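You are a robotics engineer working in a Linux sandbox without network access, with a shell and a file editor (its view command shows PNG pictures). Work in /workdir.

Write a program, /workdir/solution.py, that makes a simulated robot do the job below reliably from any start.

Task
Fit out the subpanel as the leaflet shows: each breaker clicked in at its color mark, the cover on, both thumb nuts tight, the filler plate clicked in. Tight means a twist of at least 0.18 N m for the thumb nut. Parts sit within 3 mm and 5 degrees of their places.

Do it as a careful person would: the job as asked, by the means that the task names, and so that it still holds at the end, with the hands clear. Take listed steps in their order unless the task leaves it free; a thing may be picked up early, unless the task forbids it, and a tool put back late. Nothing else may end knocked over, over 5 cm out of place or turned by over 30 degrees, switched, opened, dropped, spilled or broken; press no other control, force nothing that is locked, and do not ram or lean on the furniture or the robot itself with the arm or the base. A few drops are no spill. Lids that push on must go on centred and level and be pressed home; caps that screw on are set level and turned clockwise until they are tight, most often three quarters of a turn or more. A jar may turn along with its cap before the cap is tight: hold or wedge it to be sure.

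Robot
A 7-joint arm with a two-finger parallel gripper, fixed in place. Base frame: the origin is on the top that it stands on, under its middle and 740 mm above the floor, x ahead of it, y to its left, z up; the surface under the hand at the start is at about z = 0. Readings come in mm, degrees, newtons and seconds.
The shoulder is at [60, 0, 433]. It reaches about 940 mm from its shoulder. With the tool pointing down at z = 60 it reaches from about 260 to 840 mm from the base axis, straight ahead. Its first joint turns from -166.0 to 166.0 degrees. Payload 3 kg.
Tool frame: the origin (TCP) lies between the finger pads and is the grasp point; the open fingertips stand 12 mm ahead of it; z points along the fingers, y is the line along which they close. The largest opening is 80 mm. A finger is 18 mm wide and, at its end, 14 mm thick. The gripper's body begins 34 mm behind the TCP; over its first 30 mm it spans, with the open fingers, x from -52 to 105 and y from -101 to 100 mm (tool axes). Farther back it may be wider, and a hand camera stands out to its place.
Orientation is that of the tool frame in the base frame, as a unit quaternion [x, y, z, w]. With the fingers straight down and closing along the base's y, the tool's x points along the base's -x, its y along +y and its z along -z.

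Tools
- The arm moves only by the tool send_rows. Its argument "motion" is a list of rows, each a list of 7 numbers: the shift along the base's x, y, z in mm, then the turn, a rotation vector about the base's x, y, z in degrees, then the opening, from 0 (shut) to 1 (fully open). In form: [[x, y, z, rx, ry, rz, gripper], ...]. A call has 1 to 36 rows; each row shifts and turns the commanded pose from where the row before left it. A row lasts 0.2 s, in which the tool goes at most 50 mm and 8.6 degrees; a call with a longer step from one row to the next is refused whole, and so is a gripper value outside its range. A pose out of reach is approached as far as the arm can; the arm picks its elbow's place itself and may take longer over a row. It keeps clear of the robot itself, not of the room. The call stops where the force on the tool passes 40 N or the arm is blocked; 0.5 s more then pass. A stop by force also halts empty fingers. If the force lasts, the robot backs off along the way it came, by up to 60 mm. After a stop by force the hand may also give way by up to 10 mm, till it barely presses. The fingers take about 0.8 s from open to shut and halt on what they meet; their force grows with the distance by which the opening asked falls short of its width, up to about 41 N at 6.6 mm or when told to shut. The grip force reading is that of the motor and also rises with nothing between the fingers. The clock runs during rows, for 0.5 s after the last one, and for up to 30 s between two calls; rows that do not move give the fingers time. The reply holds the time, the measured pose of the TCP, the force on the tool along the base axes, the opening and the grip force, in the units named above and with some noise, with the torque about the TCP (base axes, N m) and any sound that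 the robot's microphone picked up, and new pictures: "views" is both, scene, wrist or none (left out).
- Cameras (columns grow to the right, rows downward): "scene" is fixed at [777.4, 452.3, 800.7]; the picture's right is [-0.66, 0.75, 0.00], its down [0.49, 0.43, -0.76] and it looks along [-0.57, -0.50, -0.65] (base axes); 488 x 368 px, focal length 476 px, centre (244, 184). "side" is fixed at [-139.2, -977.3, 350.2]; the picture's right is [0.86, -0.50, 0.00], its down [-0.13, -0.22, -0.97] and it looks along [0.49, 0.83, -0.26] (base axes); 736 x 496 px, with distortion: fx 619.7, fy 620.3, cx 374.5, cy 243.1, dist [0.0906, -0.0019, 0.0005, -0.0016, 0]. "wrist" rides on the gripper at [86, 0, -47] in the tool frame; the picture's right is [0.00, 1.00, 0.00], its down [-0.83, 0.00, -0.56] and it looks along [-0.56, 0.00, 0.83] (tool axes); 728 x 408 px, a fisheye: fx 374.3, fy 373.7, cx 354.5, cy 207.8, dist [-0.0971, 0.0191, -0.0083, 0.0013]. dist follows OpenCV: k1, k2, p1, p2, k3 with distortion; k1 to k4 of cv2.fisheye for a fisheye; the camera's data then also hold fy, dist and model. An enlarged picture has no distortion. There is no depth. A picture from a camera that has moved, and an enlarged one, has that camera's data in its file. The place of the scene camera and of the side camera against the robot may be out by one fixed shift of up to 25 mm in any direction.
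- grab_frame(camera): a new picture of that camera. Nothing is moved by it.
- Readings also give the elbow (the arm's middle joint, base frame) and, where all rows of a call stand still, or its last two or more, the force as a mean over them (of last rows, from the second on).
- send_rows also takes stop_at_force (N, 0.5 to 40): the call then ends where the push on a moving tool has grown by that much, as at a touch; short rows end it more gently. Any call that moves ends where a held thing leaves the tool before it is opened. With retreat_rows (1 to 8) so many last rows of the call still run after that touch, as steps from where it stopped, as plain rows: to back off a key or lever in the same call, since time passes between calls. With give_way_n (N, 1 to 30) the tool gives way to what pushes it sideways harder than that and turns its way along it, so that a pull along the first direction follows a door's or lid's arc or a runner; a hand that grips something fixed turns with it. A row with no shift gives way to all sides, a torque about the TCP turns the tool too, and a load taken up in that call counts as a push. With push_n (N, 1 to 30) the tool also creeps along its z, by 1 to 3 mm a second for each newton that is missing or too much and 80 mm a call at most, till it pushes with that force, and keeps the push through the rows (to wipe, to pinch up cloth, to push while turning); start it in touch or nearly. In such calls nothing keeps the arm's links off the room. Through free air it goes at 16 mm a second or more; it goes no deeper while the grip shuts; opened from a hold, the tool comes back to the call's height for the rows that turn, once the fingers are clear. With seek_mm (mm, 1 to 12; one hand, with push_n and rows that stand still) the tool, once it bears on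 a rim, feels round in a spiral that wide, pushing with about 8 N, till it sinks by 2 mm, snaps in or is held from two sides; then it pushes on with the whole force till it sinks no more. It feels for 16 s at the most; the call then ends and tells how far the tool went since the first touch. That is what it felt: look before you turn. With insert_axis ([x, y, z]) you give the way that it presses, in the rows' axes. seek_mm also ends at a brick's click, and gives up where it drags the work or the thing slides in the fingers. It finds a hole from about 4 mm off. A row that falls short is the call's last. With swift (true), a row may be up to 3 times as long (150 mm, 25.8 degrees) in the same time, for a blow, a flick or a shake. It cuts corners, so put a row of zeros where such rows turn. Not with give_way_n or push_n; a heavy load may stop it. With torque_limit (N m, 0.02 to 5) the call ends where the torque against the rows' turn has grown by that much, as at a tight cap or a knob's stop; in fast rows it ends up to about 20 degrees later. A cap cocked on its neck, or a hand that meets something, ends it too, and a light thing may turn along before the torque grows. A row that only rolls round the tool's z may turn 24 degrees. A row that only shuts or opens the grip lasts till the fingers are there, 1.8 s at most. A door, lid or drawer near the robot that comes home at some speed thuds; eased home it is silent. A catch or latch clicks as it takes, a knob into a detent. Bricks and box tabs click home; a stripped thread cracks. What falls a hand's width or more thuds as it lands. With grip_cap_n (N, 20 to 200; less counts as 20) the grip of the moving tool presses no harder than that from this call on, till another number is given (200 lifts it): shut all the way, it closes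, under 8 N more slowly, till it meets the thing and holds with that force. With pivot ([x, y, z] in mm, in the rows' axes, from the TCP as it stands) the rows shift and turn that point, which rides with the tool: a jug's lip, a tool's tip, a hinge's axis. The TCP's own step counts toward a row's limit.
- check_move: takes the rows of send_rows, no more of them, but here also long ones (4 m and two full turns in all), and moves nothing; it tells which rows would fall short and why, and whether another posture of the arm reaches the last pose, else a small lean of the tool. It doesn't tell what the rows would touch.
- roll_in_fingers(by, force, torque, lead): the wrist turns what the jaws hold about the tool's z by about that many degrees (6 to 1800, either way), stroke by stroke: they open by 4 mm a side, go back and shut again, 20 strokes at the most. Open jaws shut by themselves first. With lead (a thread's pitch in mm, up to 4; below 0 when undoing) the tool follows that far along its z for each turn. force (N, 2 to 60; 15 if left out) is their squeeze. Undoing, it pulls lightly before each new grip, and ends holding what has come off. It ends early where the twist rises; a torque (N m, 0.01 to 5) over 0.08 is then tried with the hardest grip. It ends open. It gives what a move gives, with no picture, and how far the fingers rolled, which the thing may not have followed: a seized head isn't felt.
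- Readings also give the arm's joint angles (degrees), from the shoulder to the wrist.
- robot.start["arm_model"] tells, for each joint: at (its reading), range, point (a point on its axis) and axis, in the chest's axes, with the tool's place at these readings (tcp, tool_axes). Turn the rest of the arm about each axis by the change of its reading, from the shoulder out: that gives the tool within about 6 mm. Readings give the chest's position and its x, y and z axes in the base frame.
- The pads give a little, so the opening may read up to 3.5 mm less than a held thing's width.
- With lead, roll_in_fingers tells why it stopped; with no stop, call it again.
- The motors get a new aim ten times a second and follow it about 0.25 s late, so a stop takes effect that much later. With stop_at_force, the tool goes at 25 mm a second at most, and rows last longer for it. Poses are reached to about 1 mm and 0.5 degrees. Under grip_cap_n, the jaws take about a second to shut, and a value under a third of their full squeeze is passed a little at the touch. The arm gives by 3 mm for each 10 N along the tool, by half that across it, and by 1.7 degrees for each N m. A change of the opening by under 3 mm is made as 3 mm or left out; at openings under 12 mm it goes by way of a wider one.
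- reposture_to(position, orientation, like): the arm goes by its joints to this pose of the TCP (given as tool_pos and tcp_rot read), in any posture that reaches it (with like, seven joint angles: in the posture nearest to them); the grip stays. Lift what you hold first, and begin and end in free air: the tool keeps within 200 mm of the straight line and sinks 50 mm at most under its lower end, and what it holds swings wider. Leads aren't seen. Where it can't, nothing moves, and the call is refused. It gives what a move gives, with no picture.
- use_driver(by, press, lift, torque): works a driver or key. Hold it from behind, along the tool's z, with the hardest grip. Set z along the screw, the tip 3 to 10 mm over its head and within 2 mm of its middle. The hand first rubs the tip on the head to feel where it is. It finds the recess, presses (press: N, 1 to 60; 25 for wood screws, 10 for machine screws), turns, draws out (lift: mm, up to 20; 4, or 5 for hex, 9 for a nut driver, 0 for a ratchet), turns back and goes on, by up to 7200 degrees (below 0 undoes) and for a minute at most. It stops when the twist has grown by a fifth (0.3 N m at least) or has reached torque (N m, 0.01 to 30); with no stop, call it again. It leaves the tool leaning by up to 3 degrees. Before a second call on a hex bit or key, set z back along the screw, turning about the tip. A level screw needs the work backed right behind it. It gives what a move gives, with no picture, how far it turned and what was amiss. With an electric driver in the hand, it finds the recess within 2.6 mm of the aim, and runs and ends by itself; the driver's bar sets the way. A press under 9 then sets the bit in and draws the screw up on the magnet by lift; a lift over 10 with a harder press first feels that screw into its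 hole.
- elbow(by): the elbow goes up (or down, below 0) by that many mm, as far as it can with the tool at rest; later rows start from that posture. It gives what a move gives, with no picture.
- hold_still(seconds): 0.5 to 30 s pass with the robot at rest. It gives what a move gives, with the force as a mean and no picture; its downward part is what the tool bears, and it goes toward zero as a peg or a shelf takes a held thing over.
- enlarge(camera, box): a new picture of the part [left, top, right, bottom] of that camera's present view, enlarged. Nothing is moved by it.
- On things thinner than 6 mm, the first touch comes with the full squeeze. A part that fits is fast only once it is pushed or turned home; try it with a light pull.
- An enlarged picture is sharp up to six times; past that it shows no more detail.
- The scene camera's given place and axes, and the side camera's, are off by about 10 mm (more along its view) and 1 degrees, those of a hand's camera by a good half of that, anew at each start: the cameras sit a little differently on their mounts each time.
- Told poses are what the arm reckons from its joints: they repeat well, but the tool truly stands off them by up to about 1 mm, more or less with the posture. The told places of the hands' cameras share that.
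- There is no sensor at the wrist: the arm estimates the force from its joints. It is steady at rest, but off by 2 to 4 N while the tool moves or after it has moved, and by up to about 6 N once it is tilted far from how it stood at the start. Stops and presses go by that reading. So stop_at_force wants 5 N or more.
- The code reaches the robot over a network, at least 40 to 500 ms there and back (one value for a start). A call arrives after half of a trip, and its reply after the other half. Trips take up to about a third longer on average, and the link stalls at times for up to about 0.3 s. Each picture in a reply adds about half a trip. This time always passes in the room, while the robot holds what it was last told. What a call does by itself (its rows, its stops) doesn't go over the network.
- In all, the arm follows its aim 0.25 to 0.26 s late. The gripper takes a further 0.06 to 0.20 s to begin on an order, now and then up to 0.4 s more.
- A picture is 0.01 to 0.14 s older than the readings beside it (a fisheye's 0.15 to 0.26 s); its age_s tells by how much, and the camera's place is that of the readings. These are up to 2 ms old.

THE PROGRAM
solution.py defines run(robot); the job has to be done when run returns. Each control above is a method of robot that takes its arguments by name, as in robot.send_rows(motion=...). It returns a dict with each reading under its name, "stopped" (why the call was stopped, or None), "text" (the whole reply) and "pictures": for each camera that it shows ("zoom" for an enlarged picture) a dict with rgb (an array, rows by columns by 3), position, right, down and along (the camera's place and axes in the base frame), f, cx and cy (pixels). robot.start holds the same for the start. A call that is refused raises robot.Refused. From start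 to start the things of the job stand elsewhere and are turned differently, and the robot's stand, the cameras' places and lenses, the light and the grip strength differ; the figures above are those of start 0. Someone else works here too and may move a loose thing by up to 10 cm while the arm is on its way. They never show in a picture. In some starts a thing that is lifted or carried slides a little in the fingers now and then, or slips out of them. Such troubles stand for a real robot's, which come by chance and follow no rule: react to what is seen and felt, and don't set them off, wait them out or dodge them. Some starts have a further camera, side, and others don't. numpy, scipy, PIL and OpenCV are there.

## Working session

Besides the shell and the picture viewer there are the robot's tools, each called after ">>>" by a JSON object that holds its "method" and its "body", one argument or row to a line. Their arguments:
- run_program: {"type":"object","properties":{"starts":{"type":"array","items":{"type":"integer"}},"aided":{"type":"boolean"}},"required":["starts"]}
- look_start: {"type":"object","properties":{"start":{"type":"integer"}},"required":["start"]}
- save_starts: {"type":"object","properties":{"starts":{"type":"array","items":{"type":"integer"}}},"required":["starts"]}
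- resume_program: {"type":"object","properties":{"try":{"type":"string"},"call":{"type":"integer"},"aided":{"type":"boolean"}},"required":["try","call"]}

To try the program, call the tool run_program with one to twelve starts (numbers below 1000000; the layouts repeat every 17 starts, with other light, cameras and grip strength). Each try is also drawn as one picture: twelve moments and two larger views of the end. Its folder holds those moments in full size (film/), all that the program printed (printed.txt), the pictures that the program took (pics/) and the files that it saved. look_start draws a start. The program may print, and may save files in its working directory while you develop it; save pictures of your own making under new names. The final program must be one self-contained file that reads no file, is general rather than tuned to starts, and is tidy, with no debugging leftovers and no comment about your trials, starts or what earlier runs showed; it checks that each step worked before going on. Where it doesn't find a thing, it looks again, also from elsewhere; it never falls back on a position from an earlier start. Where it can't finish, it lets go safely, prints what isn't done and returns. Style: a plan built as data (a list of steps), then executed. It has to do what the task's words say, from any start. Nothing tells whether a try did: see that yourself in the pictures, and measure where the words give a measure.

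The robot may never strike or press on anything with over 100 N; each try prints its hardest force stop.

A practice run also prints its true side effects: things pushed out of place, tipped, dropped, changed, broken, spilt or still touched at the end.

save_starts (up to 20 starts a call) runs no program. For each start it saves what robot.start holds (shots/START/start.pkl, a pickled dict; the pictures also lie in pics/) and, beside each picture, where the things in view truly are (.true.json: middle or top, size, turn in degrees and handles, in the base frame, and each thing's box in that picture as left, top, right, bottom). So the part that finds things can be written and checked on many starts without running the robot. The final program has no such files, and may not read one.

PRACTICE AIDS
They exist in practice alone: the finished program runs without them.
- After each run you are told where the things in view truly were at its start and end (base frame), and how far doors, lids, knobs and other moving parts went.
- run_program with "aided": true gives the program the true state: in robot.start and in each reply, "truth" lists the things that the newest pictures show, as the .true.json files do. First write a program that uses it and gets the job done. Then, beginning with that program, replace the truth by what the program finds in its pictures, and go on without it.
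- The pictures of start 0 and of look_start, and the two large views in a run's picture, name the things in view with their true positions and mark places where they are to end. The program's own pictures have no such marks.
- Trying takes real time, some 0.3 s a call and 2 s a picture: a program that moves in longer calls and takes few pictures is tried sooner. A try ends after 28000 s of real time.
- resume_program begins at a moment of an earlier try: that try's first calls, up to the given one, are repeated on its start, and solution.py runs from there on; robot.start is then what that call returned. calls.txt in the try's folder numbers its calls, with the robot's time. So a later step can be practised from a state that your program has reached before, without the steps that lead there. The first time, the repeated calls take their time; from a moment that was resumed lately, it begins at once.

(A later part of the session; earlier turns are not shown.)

```bash
cd /workdir && ls -la . src && wc -l src/*.py && cat src/a_geom.py src/b_arm.py
```

```text
.:
total 208
drwxr-xr-x  8 agent agent  4096 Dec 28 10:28 .
drwxr-xr-x 22 root  root   4096 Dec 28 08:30 ..
-rw-r--r--  1 agent agent  2208 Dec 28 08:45 ba.py
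-rw-r--r--  1 agent agent   781 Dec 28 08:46 crop.py
-rw-r--r--  1 agent agent   799 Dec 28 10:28 dev.py
-rw-r--r--  1 agent agent  1048 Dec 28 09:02 e1.py
-rw-r--r--  1 agent agent  1275 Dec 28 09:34 e2.py
-rw-r--r--  1 agent agent  4980 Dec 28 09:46 e3.py
-rw-r--r--  1 agent agent  1169 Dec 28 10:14 e4.py
-rw-r--r--  1 agent agent  1703 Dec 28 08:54 exp_base.py
-rw-r--r--  1 agent agent  4491 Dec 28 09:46 exp_hand.py
-rw-r--r--  1 agent agent  5001 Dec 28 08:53 fitdev.py
-rw-r--r--  1 agent agent     0 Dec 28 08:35 head.py
-rw-r--r--  1 agent agent  2810 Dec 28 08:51 kin.py
-rw-r--r--  1 agent agent 33777 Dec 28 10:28 layouts.pkl
-rw-r--r--  1 agent agent  2065 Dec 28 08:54 lib0.py
-rwxr-xr-x  1 agent agent    72 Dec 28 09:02 mk.sh
-rw-r--r--  1 agent agent   655 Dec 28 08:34 mont.py
drwxr-xr-x  2 agent agent  4096 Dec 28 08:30 pics
drwxr-xr-x 40 agent agent  4096 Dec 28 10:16 runs
-rw-r--r--  1 agent agent   173 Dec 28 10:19 sd.py
drwxr-xr-x 31 agent agent  4096 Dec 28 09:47 shots
-rw-r--r--  1 agent agent 23981 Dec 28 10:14 solution.py
drwxr-xr-x  2 agent agent  4096 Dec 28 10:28 src
drwxr-xr-x  3 agent agent  4096 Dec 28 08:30 start0
-rw-r--r--  1 agent agent   704 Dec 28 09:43 t1.py
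-rw-r--r--  1 agent agent  1332 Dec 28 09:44 t2.py
-rw-r--r--  1 agent agent   910 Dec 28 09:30 t3.py
-rw-r--r--  1 agent agent   908 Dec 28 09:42 t4.py
-rw-r--r--  1 agent agent   607 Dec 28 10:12 t5.py
-rw-r--r--  1 agent agent  1836 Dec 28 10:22 t6.py
-rw-r--r--  1 agent agent   920 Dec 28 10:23 t7.py
-rw-r--r--  1 agent agent  2132 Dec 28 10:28 t8.py
-rw-r--r--  1 agent agent   950 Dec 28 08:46 tri.py
-rw-r--r--  1 agent agent   684 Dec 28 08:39 truth.py
drwxr-xr-x  2 agent agent  4096 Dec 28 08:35 v
-rw-r--r--  1 agent agent   176 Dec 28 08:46 x0.npy

src:
total 68
drwxr-xr-x 2 agent agent  4096 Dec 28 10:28 .
drwxr-xr-x 8 agent agent  4096 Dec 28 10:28 ..
-rw-r--r-- 1 agent agent  2665 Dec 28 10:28 a_geom.py
-rw-r--r-- 1 agent agent 14313 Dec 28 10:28 b_arm.py
-rw-r--r-- 1 agent agent  7685 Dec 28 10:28 c_shapes.py
-rw-r--r-- 1 agent agent  2624 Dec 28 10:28 c_view.py
-rw-r--r-- 1 agent agent  9826 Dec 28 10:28 d_find.py
-rw-r--r-- 1 agent agent  3846 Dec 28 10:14 e_hand.py
-rw-r--r-- 1 agent agent 11589 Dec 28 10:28 f_plan.py
   98 src/a_geom.py
  306 src/b_arm.py
  145 src/c_shapes.py
   61 src/c_view.py
  169 src/d_find.py
   93 src/e_hand.py
  260 src/f_plan.py
 1132 total
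import math
from dataclasses import dataclass, replace
from itertools import islice

import cv2
import numpy as np
from scipy.sparse.csgraph import dijkstra
from scipy.spatial.transform import Rotation

# --------------------------------------------------------------------------
# Poses: 4x4 matrices, millimetres and degrees
# --------------------------------------------------------------------------

UP = np.array([0.0, 0.0, 1.0])


def pose(position=(0, 0, 0), turn=None):
    out = np.eye(4)
    out[:3, 3] = position
    if turn is not None:
        out[:3, :3] = turn
    return out


def shift(x=0.0, y=0.0, z=0.0):
    return pose((x, y, z))


def twist(vector):
    """The pose of a shift (first three numbers) and a rotation vector (last three)."""
    return pose(vector[:3], cv2.Rodrigues(np.radians(np.asarray(vector[3:6], float)))[0])


def turn(axis, degrees):
    vector = np.zeros(6)
    vector[3 + "xyz".index(axis)] = degrees
    return twist(vector)


def flat(x, y, yaw, z=0.0):
    return shift(x, y, z) @ turn("z", yaw)


def inv(T):
    return pose(-T[:3, :3].T @ T[:3, 3], T[:3, :3].T)


def apply(T, points):
    return np.asarray(points, float) @ T[:3, :3].T + T[:3, 3]


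def rotvec(matrix):
    return Rotation.from_matrix(matrix).as_rotvec(degrees=True)


def apart(A, B):
    """Distance and angle between two poses."""
    return np.linalg.norm(A[:3, 3] - B[:3, 3]), np.linalg.norm(rotvec(A[:3, :3] @ B[:3, :3].T))


def between(A, B, share):
    spin = twist(np.r_[0, 0, 0, share * rotvec(B[:3, :3] @ A[:3, :3].T)])
    return pose(A[:3, 3] + share * (B[:3, 3] - A[:3, 3]), spin[:3, :3] @ A[:3, :3])


def yaw_of(T):
    return math.degrees(math.atan2(T[1, 0], T[0, 0]))


def unit(v):
    v = np.asarray(v, float)
    return v / np.maximum(np.linalg.norm(v, axis=-1, keepdims=True), 1e-12)


def square_up(matrix):
    u, _, vt = np.linalg.svd(matrix)
    return u @ vt


def box(x0, x1, y0, y1, z0, z1):
    return np.array([[x0, y0, z0], [x1, y1, z1]], float)


def corners(b):
    return np.array([[b[i, 0], b[j, 1], b[k, 2]] for i in (0, 1) for j in (0, 1) for k in (0, 1)])


def rays_blocked(eye, points, boxes, slack=0.35):
    """Whether the line of sight from eye to each point passes through one of the boxes."""
    blocked = np.zeros(len(points), bool)
    ray = points - eye
    ray = np.where(np.abs(ray) < 1e-9, 1e-9, ray)
    for lo, hi in boxes:
        trim = np.minimum(slack, (hi - lo) / 3)
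        a, b = (lo + trim - eye) / ray, (hi - trim - eye) / ray
        enter, leave = np.minimum(a, b).max(1), np.maximum(a, b).min(1)
        blocked |= (enter < leave) & (enter < 1) & (leave > 0)
    return blocked


# --------------------------------------------------------------------------
# The arm: kinematics and clearance
# --------------------------------------------------------------------------

SHOULDER = np.array([60.0, 0.0, 433.0])
UPPER_ARM = np.array([82.5, 0.0, 316.0])
FOREARM = np.array([-82.5, 0.0, 384.0])
WRIST = np.array([-88.0, 0.0, 207.0])
# The elbow is kept short of straight, and the wrist from folding back on the forearm.
JOINT_RANGE = np.array([[-164, 164], [-99, 99], [-164, 164], [33, 174],
                        [-164, 164], [-33, 125], [-209, 119]], float)
TOOL_DOWN = pose(turn=np.diag([-1.0, 1.0, -1.0]))
FINGERTIP = 12.0
FULL_GAP = 80.0

# Balls round the links: (frame, x, y, z, radius), the frames as in link_frames.
LINK_BALLS = np.array([
    (0, 0, 60, 0, 64), (0, 0, -60, 0, 64),
    (1, 0, 0, 110, 64), (1, 0, 0, 190, 64), (1, 35, 0, 265, 64),
    (2, 0, 52, 0, 60), (2, 0, -52, 0, 60), (2, -55, 0, 65, 60),
    (2, -82.5, 0, 130, 60), (2, -82.5, 0, 175, 56),
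    (3, 0, 55, -165, 42), (3, 0, 80, -115, 36), (3, 0, 85, -62, 40),
    (3, 0, 75, 0, 53), (3, 0, 15, 0, 53),
    (4, -45, 0, 0, 56), (4, -88, 0, -38, 52), (4, -88, 0, 15, 52), (4, -88, 0, 70, 50)])
UPPER_BALLS, LOWER_BALLS = slice(0, 4), slice(9, None)
TRUNK_BALLS = np.array([(60, 0, z, 67) for z in (125, 170, 215, 260, 305, 350, 395)]
                       + [(-20, 0, 130, 80)], float)


def about_z(angle):
    c, s, o = np.cos(angle), np.sin(angle), np.zeros_like(angle)
    return np.stack([c, -s, o, s, c, o, o, o, o + 1], -1).reshape(*np.shape(angle), 3, 3)


def about_y(angle):
    c, s, o = np.cos(angle), np.sin(angle), np.zeros_like(angle)
    return np.stack([c, o, s, o, o + 1, o, -s, o, c], -1).reshape(*np.shape(angle), 3, 3)


def link_frames(joints):
    """Frames of the turret, upper arm, forearm, both wrist links and the tool."""
    a = np.radians(np.asarray(joints, float))
    z, y = about_z(a), about_y(a)
    out = np.zeros((*a.shape[:-1], 6, 4, 4))
    R, p = out[..., :3, :3], out[..., :3, 3]
    out[..., 3, 3] = 1
    R[..., 0, :, :] = z[..., 0, :, :]
    R[..., 1, :, :] = z[..., 0, :, :] @ y[..., 1, :, :] @ z[..., 2, :, :]
    for k, spin in ((2, y), (3, z), (4, y), (5, z)):
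        R[..., k, :, :] = R[..., k - 1, :, :] @ spin[..., k + 1, :, :]
    p[..., 0, :] = p[..., 1, :] = SHOULDER
    p[..., 2, :] = SHOULDER + R[..., 1, :, :] @ UPPER_ARM
    p[..., 3, :] = p[..., 4, :] = p[..., 2, :] + R[..., 2, :, :] @ FOREARM
    p[..., 5, :] = p[..., 4, :] + R[..., 4, :, :] @ WRIST
    return out


def tool_at(joints):
    return link_frames(joints)[..., 5, :, :]


def joint_slack(joints):
    return np.minimum(joints - JOINT_RANGE[:, 0], JOINT_RANGE[:, 1] - joints).min(-1)


def postures(T, step=5.0):
    """The postures that put the tool at T, in closed form for a sweep of the last joint."""
    roll = np.arange(JOINT_RANGE[6, 0] + 1, JOINT_RANGE[6, 1], step)
    wrist = T[:3, :3] @ about_z(-np.radians(roll))
    span = T[:3, 3] - wrist @ WRIST - SHOULDER
    upper, lower = np.linalg.norm(UPPER_ARM), np.linalg.norm(FOREARM)
    cosine = ((span ** 2).sum(1) - upper ** 2 - lower ** 2) / (2 * upper * lower)
    a4 = (np.arccos(np.clip(cosine, -1, 1)) + math.atan2(UPPER_ARM[0], UPPER_ARM[2])
          - math.atan2(FOREARM[0], FOREARM[2]))
    in_forearm = UPPER_ARM @ about_y(a4) + FOREARM
    in_wrist = np.einsum("nji,nj->ni", wrist, span)
    ratio = in_forearm[:, 2] / np.hypot(in_wrist[:, 0], in_wrist[:, 2])
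    solvable = (np.abs(cosine) < 1) & (np.abs(ratio) < 1)
    found = []
    for bend in (1, -1):
        a6 = bend * np.arccos(np.clip(ratio, -1, 1)) - np.arctan2(in_wrist[:, 0], in_wrist[:, 2])
        between_links = np.einsum("nij,nj->ni", about_y(a6), in_wrist)
        a5 = np.arctan2(0, in_forearm[:, 0]) - np.arctan2(between_links[:, 1], between_links[:, 0])
        arm = wrist @ about_y(-a6) @ about_z(-a5) @ about_y(-a4)
        for lean in (1, -1):
            a1 = np.arctan2(lean * arm[:, 1, 2], lean * arm[:, 0, 2])
            a2 = lean * np.arccos(np.clip(arm[:, 2, 2], -1, 1))
            a3 = np.arctan2(lean * arm[:, 2, 1], -lean * arm[:, 2, 0])
            angles = (np.degrees(np.stack([a1, a2, a3, a4, a5, a6], 1)) + 180) % 360 - 180
            found.append(np.c_[angles, roll][solvable])
    found = np.concatenate(found)
    return found[joint_slack(found) > 0]


def jacobian(frames):
    """Metres and radians of the tool per radian of each joint."""
    link, axis = [0, 0, 1, 2, 3, 4, 5], [2, 1, 2, 1, 2, 1, 2]
    axes = np.stack([frames[..., k, :3, a] for k, a in zip(link, axis)], -2)
    origins = frames[..., :3, 3]
    lever = origins[..., 5:, :] - origins[..., link, :]
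    return np.swapaxes(np.concatenate([np.cross(axes, lever) / 1000, axes], -1), -1, -2)


def fill_in(waypoints, length=20.0, angle=6.0):
    """Tool poses in short steps along the straight lines between the waypoints."""
    poses = [waypoints[0]]
    for A, B in zip(waypoints, waypoints[1:]):
        distance, swing = apart(A, B)
        count = int(max(distance / length, swing / angle)) + 1
        poses += [between(A, B, k / count) for k in range(1, count + 1)]
    return np.array(poses)


def follow(starts, poses):
    """For each start from which the arm can take the tool through the poses, the postures passed.

    The arm takes the least joint motion that does each step."""
    joints = np.array(starts, float).reshape(-1, 7)
    passed, alive = np.zeros((len(joints), len(poses), 7)), np.arange(len(joints))
    for k, aim in enumerate(poses):
        before = joints
        for _ in range(2):
            frames = link_frames(joints)
            spin = aim[:3, :3] @ np.swapaxes(frames[:, 5, :3, :3], 1, 2)
            error = np.c_[(aim[:3, 3] - frames[:, 5, :3, 3]) / 1000,
                          (spin - np.swapaxes(spin, 1, 2))[:, [2, 0, 1], [1, 2, 0]] / 2]
            J = jacobian(frames)
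            Jt = np.swapaxes(J, 1, 2)
            step = Jt @ np.linalg.solve(J @ Jt + 1e-7 * np.eye(6), error[..., None])
            joints = joints + np.degrees(step[..., 0])
        good = (joint_slack(joints) > 0) & (np.abs(joints - before).max(1, initial=0) < 22)
        joints, alive = joints[good], alive[good]
        if not len(alive):
            break
        passed[alive, k] = joints
    return passed[alive]


def control(joints):
    """How far a posture is from a singular one."""
    return np.linalg.svd(jacobian(link_frames(joints)), compute_uv=False)[..., -1]


def awkwardness(joints):
    """A posture's cost: joints near their stops, a low elbow, a twisted arm, poor control."""
    slack = np.minimum(joints - JOINT_RANGE[:, 0], JOINT_RANGE[:, 1] - joints)
    elbow = link_frames(joints)[..., 2, 2, 3]
    return ((np.maximum(0, 16 - slack) ** 2).sum(-1) / 8 + (760 - elbow) / 12
            + np.abs(joints[..., 2]) / 8 + np.abs(joints[..., 4]) / 25
            + np.maximum(0, 0.1 - control(joints)) * 300)


class Solids:
    """A set of oriented boxes."""

    def __init__(self, *placed):
        """Each argument is a pose and a list of boxes in its frame."""
        pairs = [(T, b) for T, boxes in placed for b in boxes]
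        self.frames = np.array([T @ pose(b.mean(0)) for T, b in pairs]).reshape(-1, 4, 4)
        self.halves = np.array([(b[1] - b[0]) / 2 for _, b in pairs]).reshape(-1, 3)

    def __add__(self, other):
        out = Solids()
        out.frames = np.concatenate([self.frames, other.frames])
        out.halves = np.concatenate([self.halves, other.halves])
        return out

    def moved(self, T):
        out = Solids()
        out.frames, out.halves = T @ self.frames, self.halves
        return out

    def point_gap(self, points):
        """Distance from each point to the nearest box."""
        local = np.einsum("mji,...mj->...mi", self.frames[:, :3, :3],
                          points[..., None, :] - self.frames[:, :3, 3])
        outside = np.maximum(np.abs(local) - self.halves, 0)
        return np.linalg.norm(outside, axis=-1).min(-1, initial=1e3)

    def lowest(self, poses):
        """Height of the lowest corner with the set at each pose."""
        placed = poses[:, None] @ self.frames
        drop = (np.abs(placed[..., 2, :3]) * self.halves).sum(-1)
        return (placed[..., 2, 3] - drop).min(1, initial=1e3)

    def gap(self, poses, other):
        """A lower bound of the distance to another set with this one at each pose."""
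        placed = poses[:, None] @ self.frames
        far = np.einsum("mji,nkmj->nkmi", other.frames[:, :3, :3],
                        placed[:, :, None, :3, 3] - other.frames[:, :3, 3])
        gaps = (np.linalg.norm(np.maximum(np.abs(far) - other.halves, 0), axis=-1)
                - np.linalg.norm(self.halves, axis=1)[:, None])
        n, k, m = np.nonzero(gaps < 45)
        if len(n):
            mine = np.swapaxes(placed[n, k, :3, :3], 1, 2)
            theirs = np.swapaxes(other.frames[m, :3, :3], 1, 2)
            crossed = np.cross(mine[:, :, None], theirs[:, None] + 1e-6).reshape(-1, 9, 3)
            axes = np.concatenate([mine, theirs, unit(crossed)], 1)
            offset = placed[n, k, :3, 3] - other.frames[m, :3, 3]
            reach = (np.abs(axes @ np.swapaxes(mine, 1, 2)) @ self.halves[k, :, None]
                     + np.abs(axes @ np.swapaxes(theirs, 1, 2)) @ other.halves[m, :, None])
            separation = (np.abs(axes @ offset[:, :, None]) - reach).max((1, 2))
            gaps[n, k, m] = np.where(separation > 0, np.maximum(separation, gaps[n, k, m]), separation)
        return gaps.min((1, 2), initial=1e3)


def finger_boxes(gap):
    half = gap / 2
    one = [box(-9, 9, half, half + 14, -6, FINGERTIP), box(-10, 10, half + 5, half + 20, -16, -6),
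           box(-11, 11, half + 5, half + 27, -34, -16)]
    return one + [np.sort(b * [1, -1, 1], axis=0) for b in one]


PALM_BOXES = [box(-22, 22, -101, 101, -62, -34), box(-32, 32, -103, 103, -100, -62),
              box(-53, -20, -18, 18, -83, -40)]
PALM = Solids((np.eye(4), PALM_BOXES + [box(25, 85, -6, 6, -100, -62), box(-42, 42, -97, 0, -152, -105)]),
              (shift(95, 0, -60) @ turn("y", -34), [box(-15, 15, -17, 17, -15, 15)]))
STAND = Solids((np.eye(4), [box(-210, 152, -132, 220, 68, 101), box(-115, 115, -115, 115, 0, 68),
                            box(-210, -130, 135, 215, 100, 1500)]))


def fingers(gap):
    return Solids((np.eye(4), finger_boxes(gap)))


def arm_clearance(joints, hand, room):
    """For each posture, how far the links keep from the table, the room and the arm itself.

    hand is what rides on the tool; it is checked against the arm alone."""
    frames = link_frames(joints)
    on = frames[:, LINK_BALLS[:, 0].astype(int)]
    centres = np.einsum("nkij,kj->nki", on[..., :3, :3], LINK_BALLS[:, 1:4]) + on[..., :3, 3]
    radii = LINK_BALLS[:, 4]
    outside = (np.minimum(room.point_gap(centres), centres[..., 2]) - radii).min(1)
    trunk = np.broadcast_to(TRUNK_BALLS[:, :3], (len(joints), len(TRUNK_BALLS), 3))
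    body = np.concatenate([trunk, centres[:, UPPER_BALLS]], 1)
    body_radii = np.r_[TRUNK_BALLS[:, 3], radii[UPPER_BALLS]]
    links = (np.linalg.norm(centres[:, LOWER_BALLS, None] - body[:, None], axis=-1)
             - radii[LOWER_BALLS, None] - body_radii).min((1, 2))
    tool = frames[:, 5]
    in_tool = np.einsum("nji,nkj->nki", tool[:, :3, :3], body - tool[:, None, :3, 3])
    return np.minimum(np.minimum(outside, links), (hand.point_gap(in_tool) - body_radii).min(1))


def hand_clearance(poses, hand, room):
    return np.minimum(hand.gap(poses, room), hand.lowest(poses))


def find_route(start, goal, hand, room):
    """Postures between which the arm can swing by its joints, clear of the room, or None."""
    ends = np.array([start, goal], float)
    tools = tool_at(ends)
    hand_room = min(25.0, hand_clearance(tools, hand, room).min() - 2)
    arm_room = min(25.0, arm_clearance(ends, hand, room).min() - 3)
    slopes = tools[:, 2, :3]
    leeway = 40 + math.degrees(math.acos(np.clip(slopes[0] @ slopes[1], -1, 1))) / 2
    chance = np.random.default_rng(0)

    def tests(spare):
        return (lambda q: joint_slack(q) > min(9 * spare, joint_slack(ends).min()) - 0.01,
                lambda q: tool_at(q)[:, 2, :3] @ unit(slopes.sum(0)) > math.cos(math.radians(leeway)),
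                lambda q: hand_clearance(tool_at(q), hand, room) > hand_room + 15 * spare,
                lambda q: arm_clearance(q, hand, room) > arm_room + 10 * spare)

    def free(a, b):
        path = np.linspace(a, b, int(np.abs(a - b).max() / 2.5) + 3)[1:-1]
        return all(test(path).all() for test in tests(0))

    def scatter(count, spread):
        q = ends[0] + np.clip(chance.uniform(-0.3, 1.3, (count * 25, 1)), 0, 1) * (ends[1] - ends[0])
        untwist = q[:, 2] * np.clip(chance.uniform(-0.5, 1.6, len(q)), 0, 1.3)
        q += np.outer(untwist, [1, 0, -1, 0, 0, 0, 0])
        q += chance.normal(0, spread, q.shape) * [8, 10, 5, 10, 12, 14, 8]
        for test in tests(1):
            q = q[test(q)][:count * 12]
        return list(q[:count])

    nodes, verdicts = list(ends), {}
    for count, spread in ((0, 0), (1, 0), (40, 1), (60, 1.5), (80, 3)):
        if count == 1:
            nodes += [path[-1] for q, T in zip(ends, tools) for dz in (50, 130)
                      for path in follow(q, fill_in([T, shift(z=dz) @ T]))]
        elif count:
            nodes += scatter(count, spread)
        points = np.array(nodes)
        costs = np.linalg.norm((points[:, None] - points) * [1.5, 2, 1, 2, 1, 1.5, 0.7], axis=-1) + 50
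        for (i, j), good in verdicts.items():
            costs[i, j] = costs[j, i] = costs[i, j] if good else np.inf
        for _ in range(500):
            length, before = dijkstra(costs, indices=0, return_predecessors=True)
            if not np.isfinite(length[1]):
                break
            chain = [1]
            while chain[0]:
                chain.insert(0, before[chain[0]])
            for i, j in list(zip(chain, chain[1:]))[::-1]:
                if (i, j) not in verdicts:
                    verdicts[i, j] = verdicts[j, i] = free(nodes[i], nodes[j])
                if not verdicts[i, j]:
                    costs[i, j] = costs[j, i] = np.inf
                    break
            else:
                return [nodes[i] for i in chain[1:]]
    return None
```

```bash
cd /workdir && cat src/c_view.py src/c_shapes.py
```

```text
# --------------------------------------------------------------------------
# Pictures
# --------------------------------------------------------------------------

CAMERA_ON_TOOL = shift(86, 0, -47) @ turn("y", -34.2) @ turn("z", 90)


class View:
    """A picture of the wrist camera.

    mount corrects the camera's told place; screens are (pose, boxes) pairs that hide what is behind them."""

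    def __init__(self, picture, mount, screens=()):
        self.screens = list(screens)
        self.rgb = picture["rgb"]
        self.size = np.array(self.rgb.shape[1::-1])
        axes = np.array([picture["right"], picture["down"], picture["along"]], float).T
        self.told = pose(picture["position"], square_up(axes))
        self.camera = self.told @ mount
        self.focal = np.array([picture["f"], picture.get("fy", picture["f"])])
        self.centre = np.array([picture["cx"], picture["cy"]])
        self.fisheye = picture["dist"] if picture.get("model") == "fisheye" else None
        self.smooth = cv2.GaussianBlur(self.rgb.astype(np.float32), (0, 0), 0.8)

    @property
    def eye(self):
        return self.camera[:3, 3]

    def pixels(self, points):
        """Where points in the camera's frame show."""
        if self.fisheye is None:
            return self.centre + self.focal * points[..., :2] / np.maximum(points[..., 2:], 1e-3)
        off_axis = np.maximum(np.linalg.norm(points[..., :2], axis=-1, keepdims=True), 1e-9)
        angle = np.minimum(np.arctan2(off_axis, points[..., 2:]), 1.4)
        bent = angle * np.polyval([*self.fisheye[::-1], 1], angle ** 2)
        return self.centre + self.focal * points[..., :2] * bent / off_axis

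    def project(self, points):
        return self.pixels(apply(inv(self.camera), points))

    def shows(self, pixels, margin=3):
        return ((pixels > margin) & (pixels < self.size - 1 - margin)).all(-1)

    def hides(self, points):
        hidden = np.zeros(points.shape[:-1], bool)
        for T, boxes in self.screens:
            back = inv(T)
            blocked = rays_blocked(apply(back, self.eye), apply(back, points.reshape(-1, 3)), boxes, slack=-1.5)
            hidden |= blocked.reshape(hidden.shape)
        return hidden

    def grain(self, points):
        """Millimetres to a pixel at the points."""
        return np.linalg.norm(points - self.eye, axis=-1) / self.focal[0]

    def sample(self, pixels):
        """Colours at an array of pixels with two leading dimensions."""
        return cv2.remap(self.smooth, pixels.astype(np.float32), None, cv2.INTER_LINEAR,
                         borderMode=cv2.BORDER_REPLICATE)


# --------------------------------------------------------------------------
# The things of the job: boxes and labels, each in a frame on its underside
# --------------------------------------------------------------------------

def outline(b):
    """The edges of a box, or of a flat one."""
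    points = np.unique(corners(b), axis=0)
    return [(p, q) for k, p in enumerate(points) for q in points[:k] if (p != q).sum() == 1]


def circle(x, y, z, radius, count=16):
    angles = np.linspace(0, 2 * math.pi, count + 1)
    points = [x, y, z] + radius / math.cos(math.pi / count) * np.c_[np.cos(angles), np.sin(angles), 0 * angles]
    return list(zip(points, points[1:]))


@dataclass
class Pinch:
    """A place for the pads: the axis along which they close, the width there, the point between
    them, and the height of a ledge that the fingers have to stay above."""
    axis: int
    width: float
    point: tuple
    ledge: float = -math.inf


class Shape:
    """blocks and labels are (paint, box) pairs; a label is a flat box on a block's face.

    extras are boxes to keep clear of that are not looked for; the first pinch is the one for fitting;
    rests are the turns in which the thing lies still, upright first."""

    def __init__(self, blocks, labels=(), lines=None, more_lines=(), extras=(), pinches=(), rests=(), grain=5.0):
        self.boxes = [b for _, b in blocks]
        self.bulk = self.boxes + list(extras)
        self.pinches = pinches
        self.bounds = np.array([np.min(self.boxes, (0, 1)), np.max(self.boxes, (0, 1))])
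        if lines is None:
            lines = [edge for _, b in (*blocks, *labels) for edge in outline(b)]
        self.edges = np.array([*lines, *more_lines], float)
        spots = [spot for paint, b in blocks for spot in self.face_spots(paint, b, labels, grain)]
        self.spots, self.normals, self.paints = map(np.array, zip(*spots))
        self.rests = [self.resting(T) for T in rests or [np.eye(4)]]

    def resting(self, T):
        """T's turn, with the middle over the origin and the lowest corner at height zero."""
        lowest = min(apply(T, corners(b))[:, 2].min() for b in self.boxes)
        return shift(*-apply(T, self.bounds.mean(0))[:2], -lowest) @ T

    @staticmethod
    def face_spots(paint, b, labels, grain):
        """Points spread over a block's faces, each with its normal times its area, and its paint."""
        size = b[1] - b[0]
        counts = np.maximum(1, np.round(size / grain)).astype(int)
        ticks = [lo + (np.arange(n) + 0.5) * length / n for lo, length, n in zip(b[0], size, counts)]
        for axis in range(3):
            area = np.delete(size / counts, axis).prod()
            for side, sign in ((0, -1), (1, 1)):
                grid = np.meshgrid(*ticks[:axis], b[side, axis], *ticks[axis + 1:])
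                for point in np.stack(grid, -1).reshape(-1, 3):
                    under = [name for name, (lo, hi) in labels if ((point > lo - 0.4) & (point < hi + 0.4)).all()]
                    yield point, sign * area * np.eye(3)[axis], (under or [paint])[-1]


ALL_SIDES = [np.eye(4), turn("y", 90), turn("y", -90), turn("x", 90), turn("x", -90)]
PITCH = 25.4
SHOULDER_TOP, NOSE_TOP, NOSE_HALF = 49.5, 63.5, 21.0


def breaker_shape(colour, poles, body="black", handle_top=74.0):
    half = poles * PITCH / 2 - 0.4
    sides = [("white", box(x, x, -24, 20, 17.6, 41.6)) for x in (-half, half)] if body == "black" else []
    return Shape([(body, box(-half, half, -38, 38, 0, SHOULDER_TOP)),
                  (body, box(-half, half, -NOSE_HALF, NOSE_HALF, SHOULDER_TOP, NOSE_TOP)),
                  (colour, box(3.3 - half, half - 3.3, -16, -5.3, NOSE_TOP, handle_top))],
                 [(colour, box(1.3 - half, half - 1.3, -1, 20.5, 63.8, 63.8)), *sides],
                 pinches=[Pinch(1, 2 * NOSE_HALF, (0, 0, 56.5), SHOULDER_TOP), Pinch(0, 2 * half, (0, 0, 50)),
                          Pinch(2, NOSE_TOP, (0, 10, NOSE_TOP / 2)),
                          *[Pinch(2, SHOULDER_TOP, (0, y, SHOULDER_TOP / 2)) for y in (-33, 33)]],
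                 rests=ALL_SIDES)


RIM, SEAT, SLOT_Y, STUD_TOP = 92.0, 40.0, -30.0, 104.0
STUDS = ((-105.0, 62.0), (105.0, 62.0))
COVER_TOP = 3.0


def slot_x(first, poles=1):
    return (first + poles / 2 - 4) * PITCH


def panel_shape():
    marks = (("blue", 1), ("red", 1), ("green", 2), ("red", 1), ("blue", 1), ("yellow", 1))
    firsts = np.cumsum([0] + [poles for _, poles in marks])
    cells = [(colour, box(slot_x(k, 0) + 1.16, slot_x(k + poles, 0) - 1.16, 18.1, 33.9, 57.4, 57.4))
             for k, (colour, poles) in zip(firsts, marks)]
    strip = box(-101.7, 101.7, 17, 35, 50, 57.4)
    walls = [box(-135, 135, y, y + 3, 9, RIM) for y in (-110, 107)] + [box(x, x + 3, -110, 110, 9, RIM) for x in (-135, 132)]
    lugs = [box(x, x + 41.1, 48, 76, RIM - 3, RIM - 0.3) for x in (-132, 90.9)]
    flats = [box(-135, 135, -110, 110, RIM, RIM), box(-132, 132, -107, 107, RIM, RIM),
             *[b.clip(b[1] * [0, 0, 1] - [999, 999, 0]) for b in (strip, *lugs)], *[b for _, b in cells]]
    return Shape([*[("grey", b) for b in walls + lugs], ("black", box(-132, 132, -107, 107, 9, SEAT)), ("white", strip)],
                 cells, lines=[edge for b in flats for edge in outline(b)], grain=12.0,
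                 extras=[box(-160, 160, -135, 135, 0, 9), *[box(x - 3, x + 3, y - 3, y + 3, RIM, STUD_TOP) for x, y in STUDS]])


def cover_shape():
    window = box(-102.4, 102.4, -52.2, -7.8, COVER_TOP, COVER_TOP)
    labels = [("white", box(-55, 55, 57, 93, COVER_TOP, COVER_TOP)), ("white", box(-102, 102, -94, -64, COVER_TOP, COVER_TOP))]
    bar = box(-30, 30, 22, 32, COVER_TOP, 25)
    sheets = [box(-135, 135, -110, -52.2, 0, COVER_TOP), box(-135, 135, -7.8, 110, 0, COVER_TOP),
              *[box(x, x + 32.6, -52.2, -7.8, 0, COVER_TOP) for x in (-135, 102.4)]]
    flats = [box(-135, 135, -110, 110, COVER_TOP, COVER_TOP), window, bar, *[b for _, b in labels]]
    return Shape([*[("grey", b) for b in sheets], ("black", bar)], labels,
                 lines=[edge for b in flats for edge in outline(b)],
                 more_lines=[edge for x, y in STUDS for edge in circle(x, y, COVER_TOP, 3.6, 8)],
                 pinches=[Pinch(1, 10, (0, 27, 17), COVER_TOP)], grain=12.0)


def nut_shape():
    blocks = [box(-9.1, 9.1, -9.1, 9.1, 0, 16)] + [
        b for lo, hi in ((-12.2, -9.1), (9.1, 12.2)) for b in (box(lo, hi, -4.5, 4.5, 0, 16), box(-4.5, 4.5, lo, hi, 0, 16))]
    return Shape([("brass", b) for b in blocks], [("hole", box(-2, 2, -2, 2, z, z)) for z in (0, 16)],
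                 lines=[edge for z in (0, 16) for radius, count in ((12.3, 24), (3.25, 12))
                        for edge in circle(0, 0, z, radius, count)],
                 pinches=[Pinch(1, 25, (0, 0, 15))], grain=2.6)


SHAPES = {
    "blue breaker": breaker_shape("blue", 1),
    "red breaker": breaker_shape("red", 1, handle_top=75.5),
    "green breaker": breaker_shape("green", 2),
    "yellow breaker": breaker_shape("yellow", 1, body="white"),
    "filler plate": Shape([("black", box(-12.1, 12.1, -21.6, 21.6, 0, 7)), ("black", box(-12.1, 12.1, -26, 26, 7, 9.3)),
                           ("black", box(-10, 10, -2.2, 2.2, 9.3, 24.5))],
                          pinches=[Pinch(1, 4.4, (0, 0, 18), 10.5), Pinch(0, 24.2, (0, 0, 8))],
                          rests=ALL_SIDES[:3], grain=4.0),
    "thumb nut": nut_shape(),
    "cover": cover_shape(),
    "panel": panel_shape(),
    "leaflet": Shape([("paper", box(-210, 210, -152, 152, 0, 2))], lines=outline(box(-210, 210, -152, 152, 2, 2)),
                     extras=[box(-210, 210, -152, 60, -175, 0)], rests=[turn("x", 60.5)], grain=20.0),
}
```

```bash
cd /workdir && cat src/d_find.py src/e_hand.py
```

```text
# --------------------------------------------------------------------------
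# Finding a shape in pictures: by its colours first, then by its edges
# --------------------------------------------------------------------------

# How each paint looks against the bench: log brightness, log red over green and log green over blue,
# each with its spread. A paint that looks otherwise in deep shade or in a glint has a second line.
LOOKS = (
    ("bench", (-0.15, -0.02, -0.02), (0.50, 0.07, 0.08)),
    ("black", (-0.70, -0.20, -0.32), (0.55, 0.08, 0.08)),
    ("black", (-1.50, -0.05, -0.10), (0.40, 0.15, 0.18)),
    ("paper", (0.00, -0.19, -0.28), (0.60, 0.08, 0.10)),
    ("grey", (-0.10, -0.28, -0.42), (0.55, 0.09, 0.10)),
    ("white", (0.50, -0.20, -0.28), (0.35, 0.07, 0.07)),
    ("blue", (-0.20, -0.68, -0.85), (0.60, 0.25, 0.22)),
    ("blue", (0.20, -0.40, -0.62), (0.50, 0.09, 0.10)),
    ("red", (-0.60, 0.80, -0.20), (0.60, 0.30, 0.20)),
    ("red", (0.10, 0.25, -0.26), (0.50, 0.15, 0.08)),
    ("green", (0.10, -0.85, 0.25), (0.60, 0.30, 0.30)),
    ("green", (0.30, -0.48, -0.05), (0.50, 0.10, 0.12)),
    ("yellow", (0.30, -0.03, 1.10), (0.55, 0.12, 0.50)),
    ("brass", (-0.20, 0.05, 0.62), (0.65, 0.15, 0.30)),
    ("brass", (0.65, -0.25, 0.40), (0.35, 0.15, 0.35)),
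    ("hole", (-2.10, 0.40, 0.30), (0.70, 0.50, 0.50)),
)
PAINTS = list(dict.fromkeys(paint for paint, _, _ in LOOKS))
WORTH = {"blue": 4, "red": 4, "green": 4, "yellow": 4, "hole": 4}


class Chart:
    """A picture laid on a level square, as evidence of each paint against the bench."""

    def __init__(self, view, centre, half, cell, floor=0.0):
        self.view, self.cell, self.floor = view, cell, floor
        ticks = np.arange(-half, half, cell)
        self.grid = np.stack(np.meshgrid(centre[0] + ticks, centre[1] + ticks, floor, indexing="ij"), -1)[:, :, 0]
        pixels = view.project(self.grid)
        self.seen = view.shows(pixels) & ~view.hides(self.grid)
        blur = 0.4 * cell * view.focal[0] / (view.eye[2] - floor)
        picture = cv2.GaussianBlur(view.rgb.astype(np.float32), (0, 0), max(blur, 0.5))
        level = np.log(cv2.remap(picture, pixels.astype(np.float32), None, cv2.INTER_LINEAR) + 4)
        tones = np.dstack([level[..., 1], level[..., 0] - level[..., 1], level[..., 1] - level[..., 2]])
        warmth = tones[..., 1] + tones[..., 2]
        tones -= np.median(tones[self.seen & (warmth >= np.median(warmth[self.seen]))], axis=0)
        bench = (self.seen & (np.abs(tones[..., 1:]).max(-1) < 0.12)).astype(np.float32)
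        tones[..., 0] -= self.blurred(tones[..., 0] * bench, 70) / (self.blurred(bench, 70) + 0.02)
        self.tones = tones
        odds = np.full((len(PAINTS), *warmth.shape), 0.02, np.float32)
        for paint, mean, spread in LOOKS:
            odds[PAINTS.index(paint)] += np.exp(-0.5 * (((tones - mean) / spread) ** 2).sum(-1))
        self.evidence = self.seen * np.clip(np.log(odds / (odds[0] ** 0.6 * odds.max(0) ** 0.4)) / 2, -1, 1)

    def blurred(self, layer, millimetres):
        small = max(1, int(millimetres / self.cell / 4))
        coarse = cv2.resize(layer, None, fx=1 / small, fy=1 / small, interpolation=cv2.INTER_AREA)
        return cv2.resize(cv2.GaussianBlur(coarse, (0, 0), millimetres / self.cell / small), layer.shape[::-1])

    def cells(self, points):
        """Where points show on the chart, and how many cells they move per millimetre."""
        eye = self.view.eye
        gain = (eye[2] - self.floor) / np.maximum(eye[2] - points[:, 2:], 1)
        return (eye[:2] + (points[:, :2] - eye[:2]) * gain - self.grid[0, 0, :2]) / self.cell, gain / self.cell

    def match(self, shape, T, offsets):
        """The evidence, in square millimetres, for the shape at T moved by each offset; and the most there can be."""
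        eye = apply(inv(T), self.view.eye)
        area = (shape.normals * unit(eye - shape.spots)).sum(1)
        facing = np.flatnonzero(area > 0)
        facing = facing[~rays_blocked(eye, shape.spots[facing], shape.boxes)]
        lit = 0.65 + 0.35 * unit(shape.normals[facing]) @ T[2, :3]
        weights = area[facing] * lit * [WORTH.get(paint, 1) for paint in shape.paints[facing]]
        layers = np.array([PAINTS.index(paint) for paint in shape.paints[facing]])
        at, gain = self.cells(apply(T, shape.spots[facing]))
        size = len(self.grid)
        rows, columns = (np.clip(at[:, k] + 0.5 + np.outer(offsets[:, k], gain), 0, size - 1).astype(int) for k in (0, 1))
        return self.evidence.ravel()[(layers * size + rows) * size + columns] @ weights, weights.sum()

    def search(self, shape, poses, reach, step):
        """The best level shift of each pose within reach, as (evidence, share of the most, pose), best first."""
        ticks = np.arange(-(reach // step), reach // step + 1) * step
        offsets = np.stack(np.meshgrid(ticks, ticks), -1).reshape(-1, 2)
        offsets = offsets[np.hypot(*offsets.T) <= reach + step / 2]
        found = []
        for T in poses:
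            scores, most = self.match(shape, T, offsets)
            found.append((scores.max(), scores.max() / most, shift(*offsets[scores.argmax()]) @ T))
        return sorted(found, key=lambda entry: -entry[0])


def edge_points(shape, spacing):
    lengths = np.linalg.norm(shape.edges[:, 1] - shape.edges[:, 0], axis=1)
    counts = np.maximum(1, (lengths / spacing).astype(int))
    first, second = np.repeat(shape.edges, counts, axis=0).transpose(1, 0, 2)
    share = np.concatenate([(np.arange(n) + 0.5) / n for n in counts])[:, None]
    return first + share * (second - first), unit(second - first)


def edge_peaks(view, pixels, normals, scales, reach):
    """Across each point of an outline: how far off the picture's edges lie, in mm, and how clear they are."""
    ticks = np.linspace(-1.5 * reach, 1.5 * reach, 61)
    across = pixels[:, None] + normals[:, None] * (ticks * scales[:, None])[..., None]
    step, along = normals[:, None], (normals[:, ::-1] * [1, -1] * scales[:, None])[:, None]
    slope = sum(view.sample(across + k * along + step) - view.sample(across + k * along - step) for k in (-0.6, 0, 0.6))
    slope = np.linalg.norm(slope / 3, axis=-1) / np.sqrt(view.sample(across).mean(-1) / 100 + 0.1)
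    before, middle, after = slope[:, :-2], slope[:, 1:-1], slope[:, 2:]
    peak = (middle > before) & (middle >= after)
    nudge = 0.5 * (before - after) / np.where(peak, before - 2 * middle + after, -np.inf)
    return ticks[1:-1] + nudge * (ticks[1] - ticks[0]), peak * middle ** 2 / (middle ** 2 + 25 ** 2)


def refine(shape, view, T, spread, reaches, axes=np.eye(3)):
    """The pose near T that lays the shape's edges on the picture's, and the share of them that show.

    spread is the error to expect along and about the axes; reaches say how far to look, round by round."""
    points, directions = edge_points(shape, max(1.5, np.ptp(shape.bounds, axis=0).max() / 70))
    pivot = pose(apply(T, shape.bounds.mean(0)), axes)
    numbers, prior = np.zeros(6), 1 / np.square(spread, dtype=float)

    def placed(x):
        return pivot @ twist(x) @ inv(pivot) @ T

    for reach in reaches:
        now = placed(numbers)
        world = apply(now, points)
        clear = (view.shows(view.project(world), 8) & ((world - view.eye) @ view.camera[:3, 2] > 10)
                 & ~view.hides(world) & ~rays_blocked(apply(inv(now), view.eye), points, shape.boxes))
        if clear.sum() < 12:
            return T, 0.0
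        pixels, scales = view.project(world[clear]), 1 / view.grain(world[clear])
        normals = unit(view.project(apply(now, (points + 0.1 * directions)[clear])) - pixels)[:, ::-1] * [1, -1]
        slopes = np.stack([((view.project(apply(placed(numbers + 0.01 * row), points[clear])) - pixels) * normals).sum(1)
                           for row in np.eye(6)], 1) / scales[:, None] / 0.01
        offsets, clarity = edge_peaks(view, pixels, normals, scales, reach)
        change = np.zeros(6)
        for width in np.geomspace(0.6 * reach, 0.25 * reach, 8):
            pull = clarity * np.exp(-0.5 * ((offsets - (slopes @ change)[:, None]) / width) ** 2)
            total = pull.sum(1)
            wanted, trust = (pull * offsets).sum(1) / (total + 1e-9), total / (total + 0.3)
            weighed = slopes.T * trust / (0.25 + 0.4 * reach) ** 2
            change = np.linalg.solve(weighed @ slopes + np.diag(prior), weighed @ wanted - prior * numbers)
        numbers = numbers + change
    return placed(numbers), trust.mean()


def distinct(found, count, distance, angle):
    """The first entries, each ending in a pose, that differ from those before them."""
    kept = []
    for entry in found:
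        if all((np.array(apart(entry[-1], other[-1])) > (distance, angle)).any() for other in kept):
            kept.append(entry)
        if len(kept) == count:
            break
    return kept


def locate(shape, chart, poses, reach, lift=0.4):
    """Where the shape shows best, within reach of one of the poses: (evidence, its share, edge support, pose)."""
    step = max(3.0, np.ptp(shape.bounds, axis=0).max() / 14)
    results = []
    for _, _, T in distinct(chart.search(shape, poses, reach, step)[:60], 4, 2 * step, 25):
        middle = pose(apply(T, shape.bounds.mean(0)))
        turned = [middle @ turn("z", angle) @ inv(middle) @ T for angle in np.linspace(-7.5, 7.5, 7)]
        T = chart.search(shape, turned, step, step / 4)[0][2]
        finest = max(0.7, 0.6 * chart.view.grain(middle[:3, 3]))
        T, support = refine(shape, chart.view, T, [step, step, lift, 0.2, 0.2, 4], np.geomspace(0.6 * step + 1, finest, 3))
        evidence, most = chart.match(shape, T, np.zeros((1, 2)))
        results.append((evidence[0], evidence[0] / most, support, T))
    return max(results, key=lambda result: result[0] * result[2])


# --------------------------------------------------------------------------
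# The hand: moving, gripping, looking
# --------------------------------------------------------------------------

class Trouble(Exception):
    """Something did not go as planned."""


class Hand:
    def __init__(self, robot):
        self.robot = robot
        self.reply = robot.start
        self.aim = self.pose
        self.opening = min(1.0, self.gap / FULL_GAP)
        self.mount = np.eye(4)
        self.lens = View(robot.start["pictures"]["wrist"], self.mount)
        self.sounds = ""

    @property
    def pose(self):
        return pose(self.reply["tool_pos"], Rotation.from_quat(self.reply["tcp_rot"]).as_matrix())

    @property
    def joints(self):
        return np.array(self.reply["joint angles"], float)

    @property
    def gap(self):
        return self.reply["finger_gap"]

    @property
    def force(self):
        return np.array(self.reply.get("mean force", self.reply["force"]), float)

    def call(self, control, **arguments):
        try:
            self.reply = getattr(self.robot, control)(**arguments)
        except self.robot.Refused as refusal:
            raise Trouble(f"{control} was refused: {refusal}") from None
        self.sounds += " ".join(line for line in self.reply["text"].splitlines() if line.startswith("heard"))
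        return self.reply

    def rows(self, poses):
        return [[*(B[:3, 3] - A[:3, 3]).tolist(), *rotvec(B[:3, :3] @ A[:3, :3].T).tolist(), self.opening]
                for A, B in zip(poses, poses[1:])]

    def move(self, *waypoints, step=40.0, rest=0, **options):
        """Takes the tool through the waypoints, step mm a row; tells whether it got there."""
        rows = self.rows(fill_in([self.aim, *waypoints], step, 8.0)) if waypoints else []
        rows += [[0.0] * 6 + [self.opening]] * rest
        for first in range(0, len(rows), 36):
            reply = self.call("send_rows", motion=rows[first:first + 36], **options)
            if reply["stopped"] or "out of reach" in reply["text"]:
                self.aim = self.pose
                return False
        if "push_n" in options:
            self.aim = self.pose
        elif waypoints:
            self.aim = waypoints[-1]
        return True

    def jaws(self, width):
        self.opening = width / FULL_GAP
        self.move(rest=1)

    def reposture(self, joints):
        T = tool_at(joints)
        self.call("reposture_to", position=T[:3, 3].tolist(), like=joints.tolist(),
                  orientation=Rotation.from_matrix(T[:3, :3]).as_quat().tolist())
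        self.aim = self.pose if self.reply["stopped"] else T
        if self.reply["stopped"]:
            raise Trouble(f"the arm was stopped: {self.reply['stopped']}")

    def swing(self, joints, room):
        """Takes the empty hand to a posture, round the things in the room."""
        route = find_route(self.joints, joints, PALM + fingers(self.opening * FULL_GAP), room)
        if route is None:
            raise Trouble("the arm finds no way round the things")
        for posture in route:
            self.reposture(posture)

    def look(self, points=None):
        """The whole picture, or the part of it round the points enlarged."""
        if points is None:
            return View(self.robot.grab_frame(camera="wrist")["pictures"]["wrist"], self.mount)
        pixels = self.lens.pixels(apply(inv(self.pose @ CAMERA_ON_TOOL @ self.mount), points))
        low, high = pixels.min(0), pixels.max(0)
        half = np.minimum(max((high - low).max() / 2, 45), self.lens.size / 2)
        middle = np.clip((low + high) / 2, half, self.lens.size - half)
        frame = np.r_[middle - half, middle + half].round().astype(int).tolist()
        return View(self.robot.enlarge(camera="wrist", box=frame)["pictures"]["zoom"], self.mount)
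```

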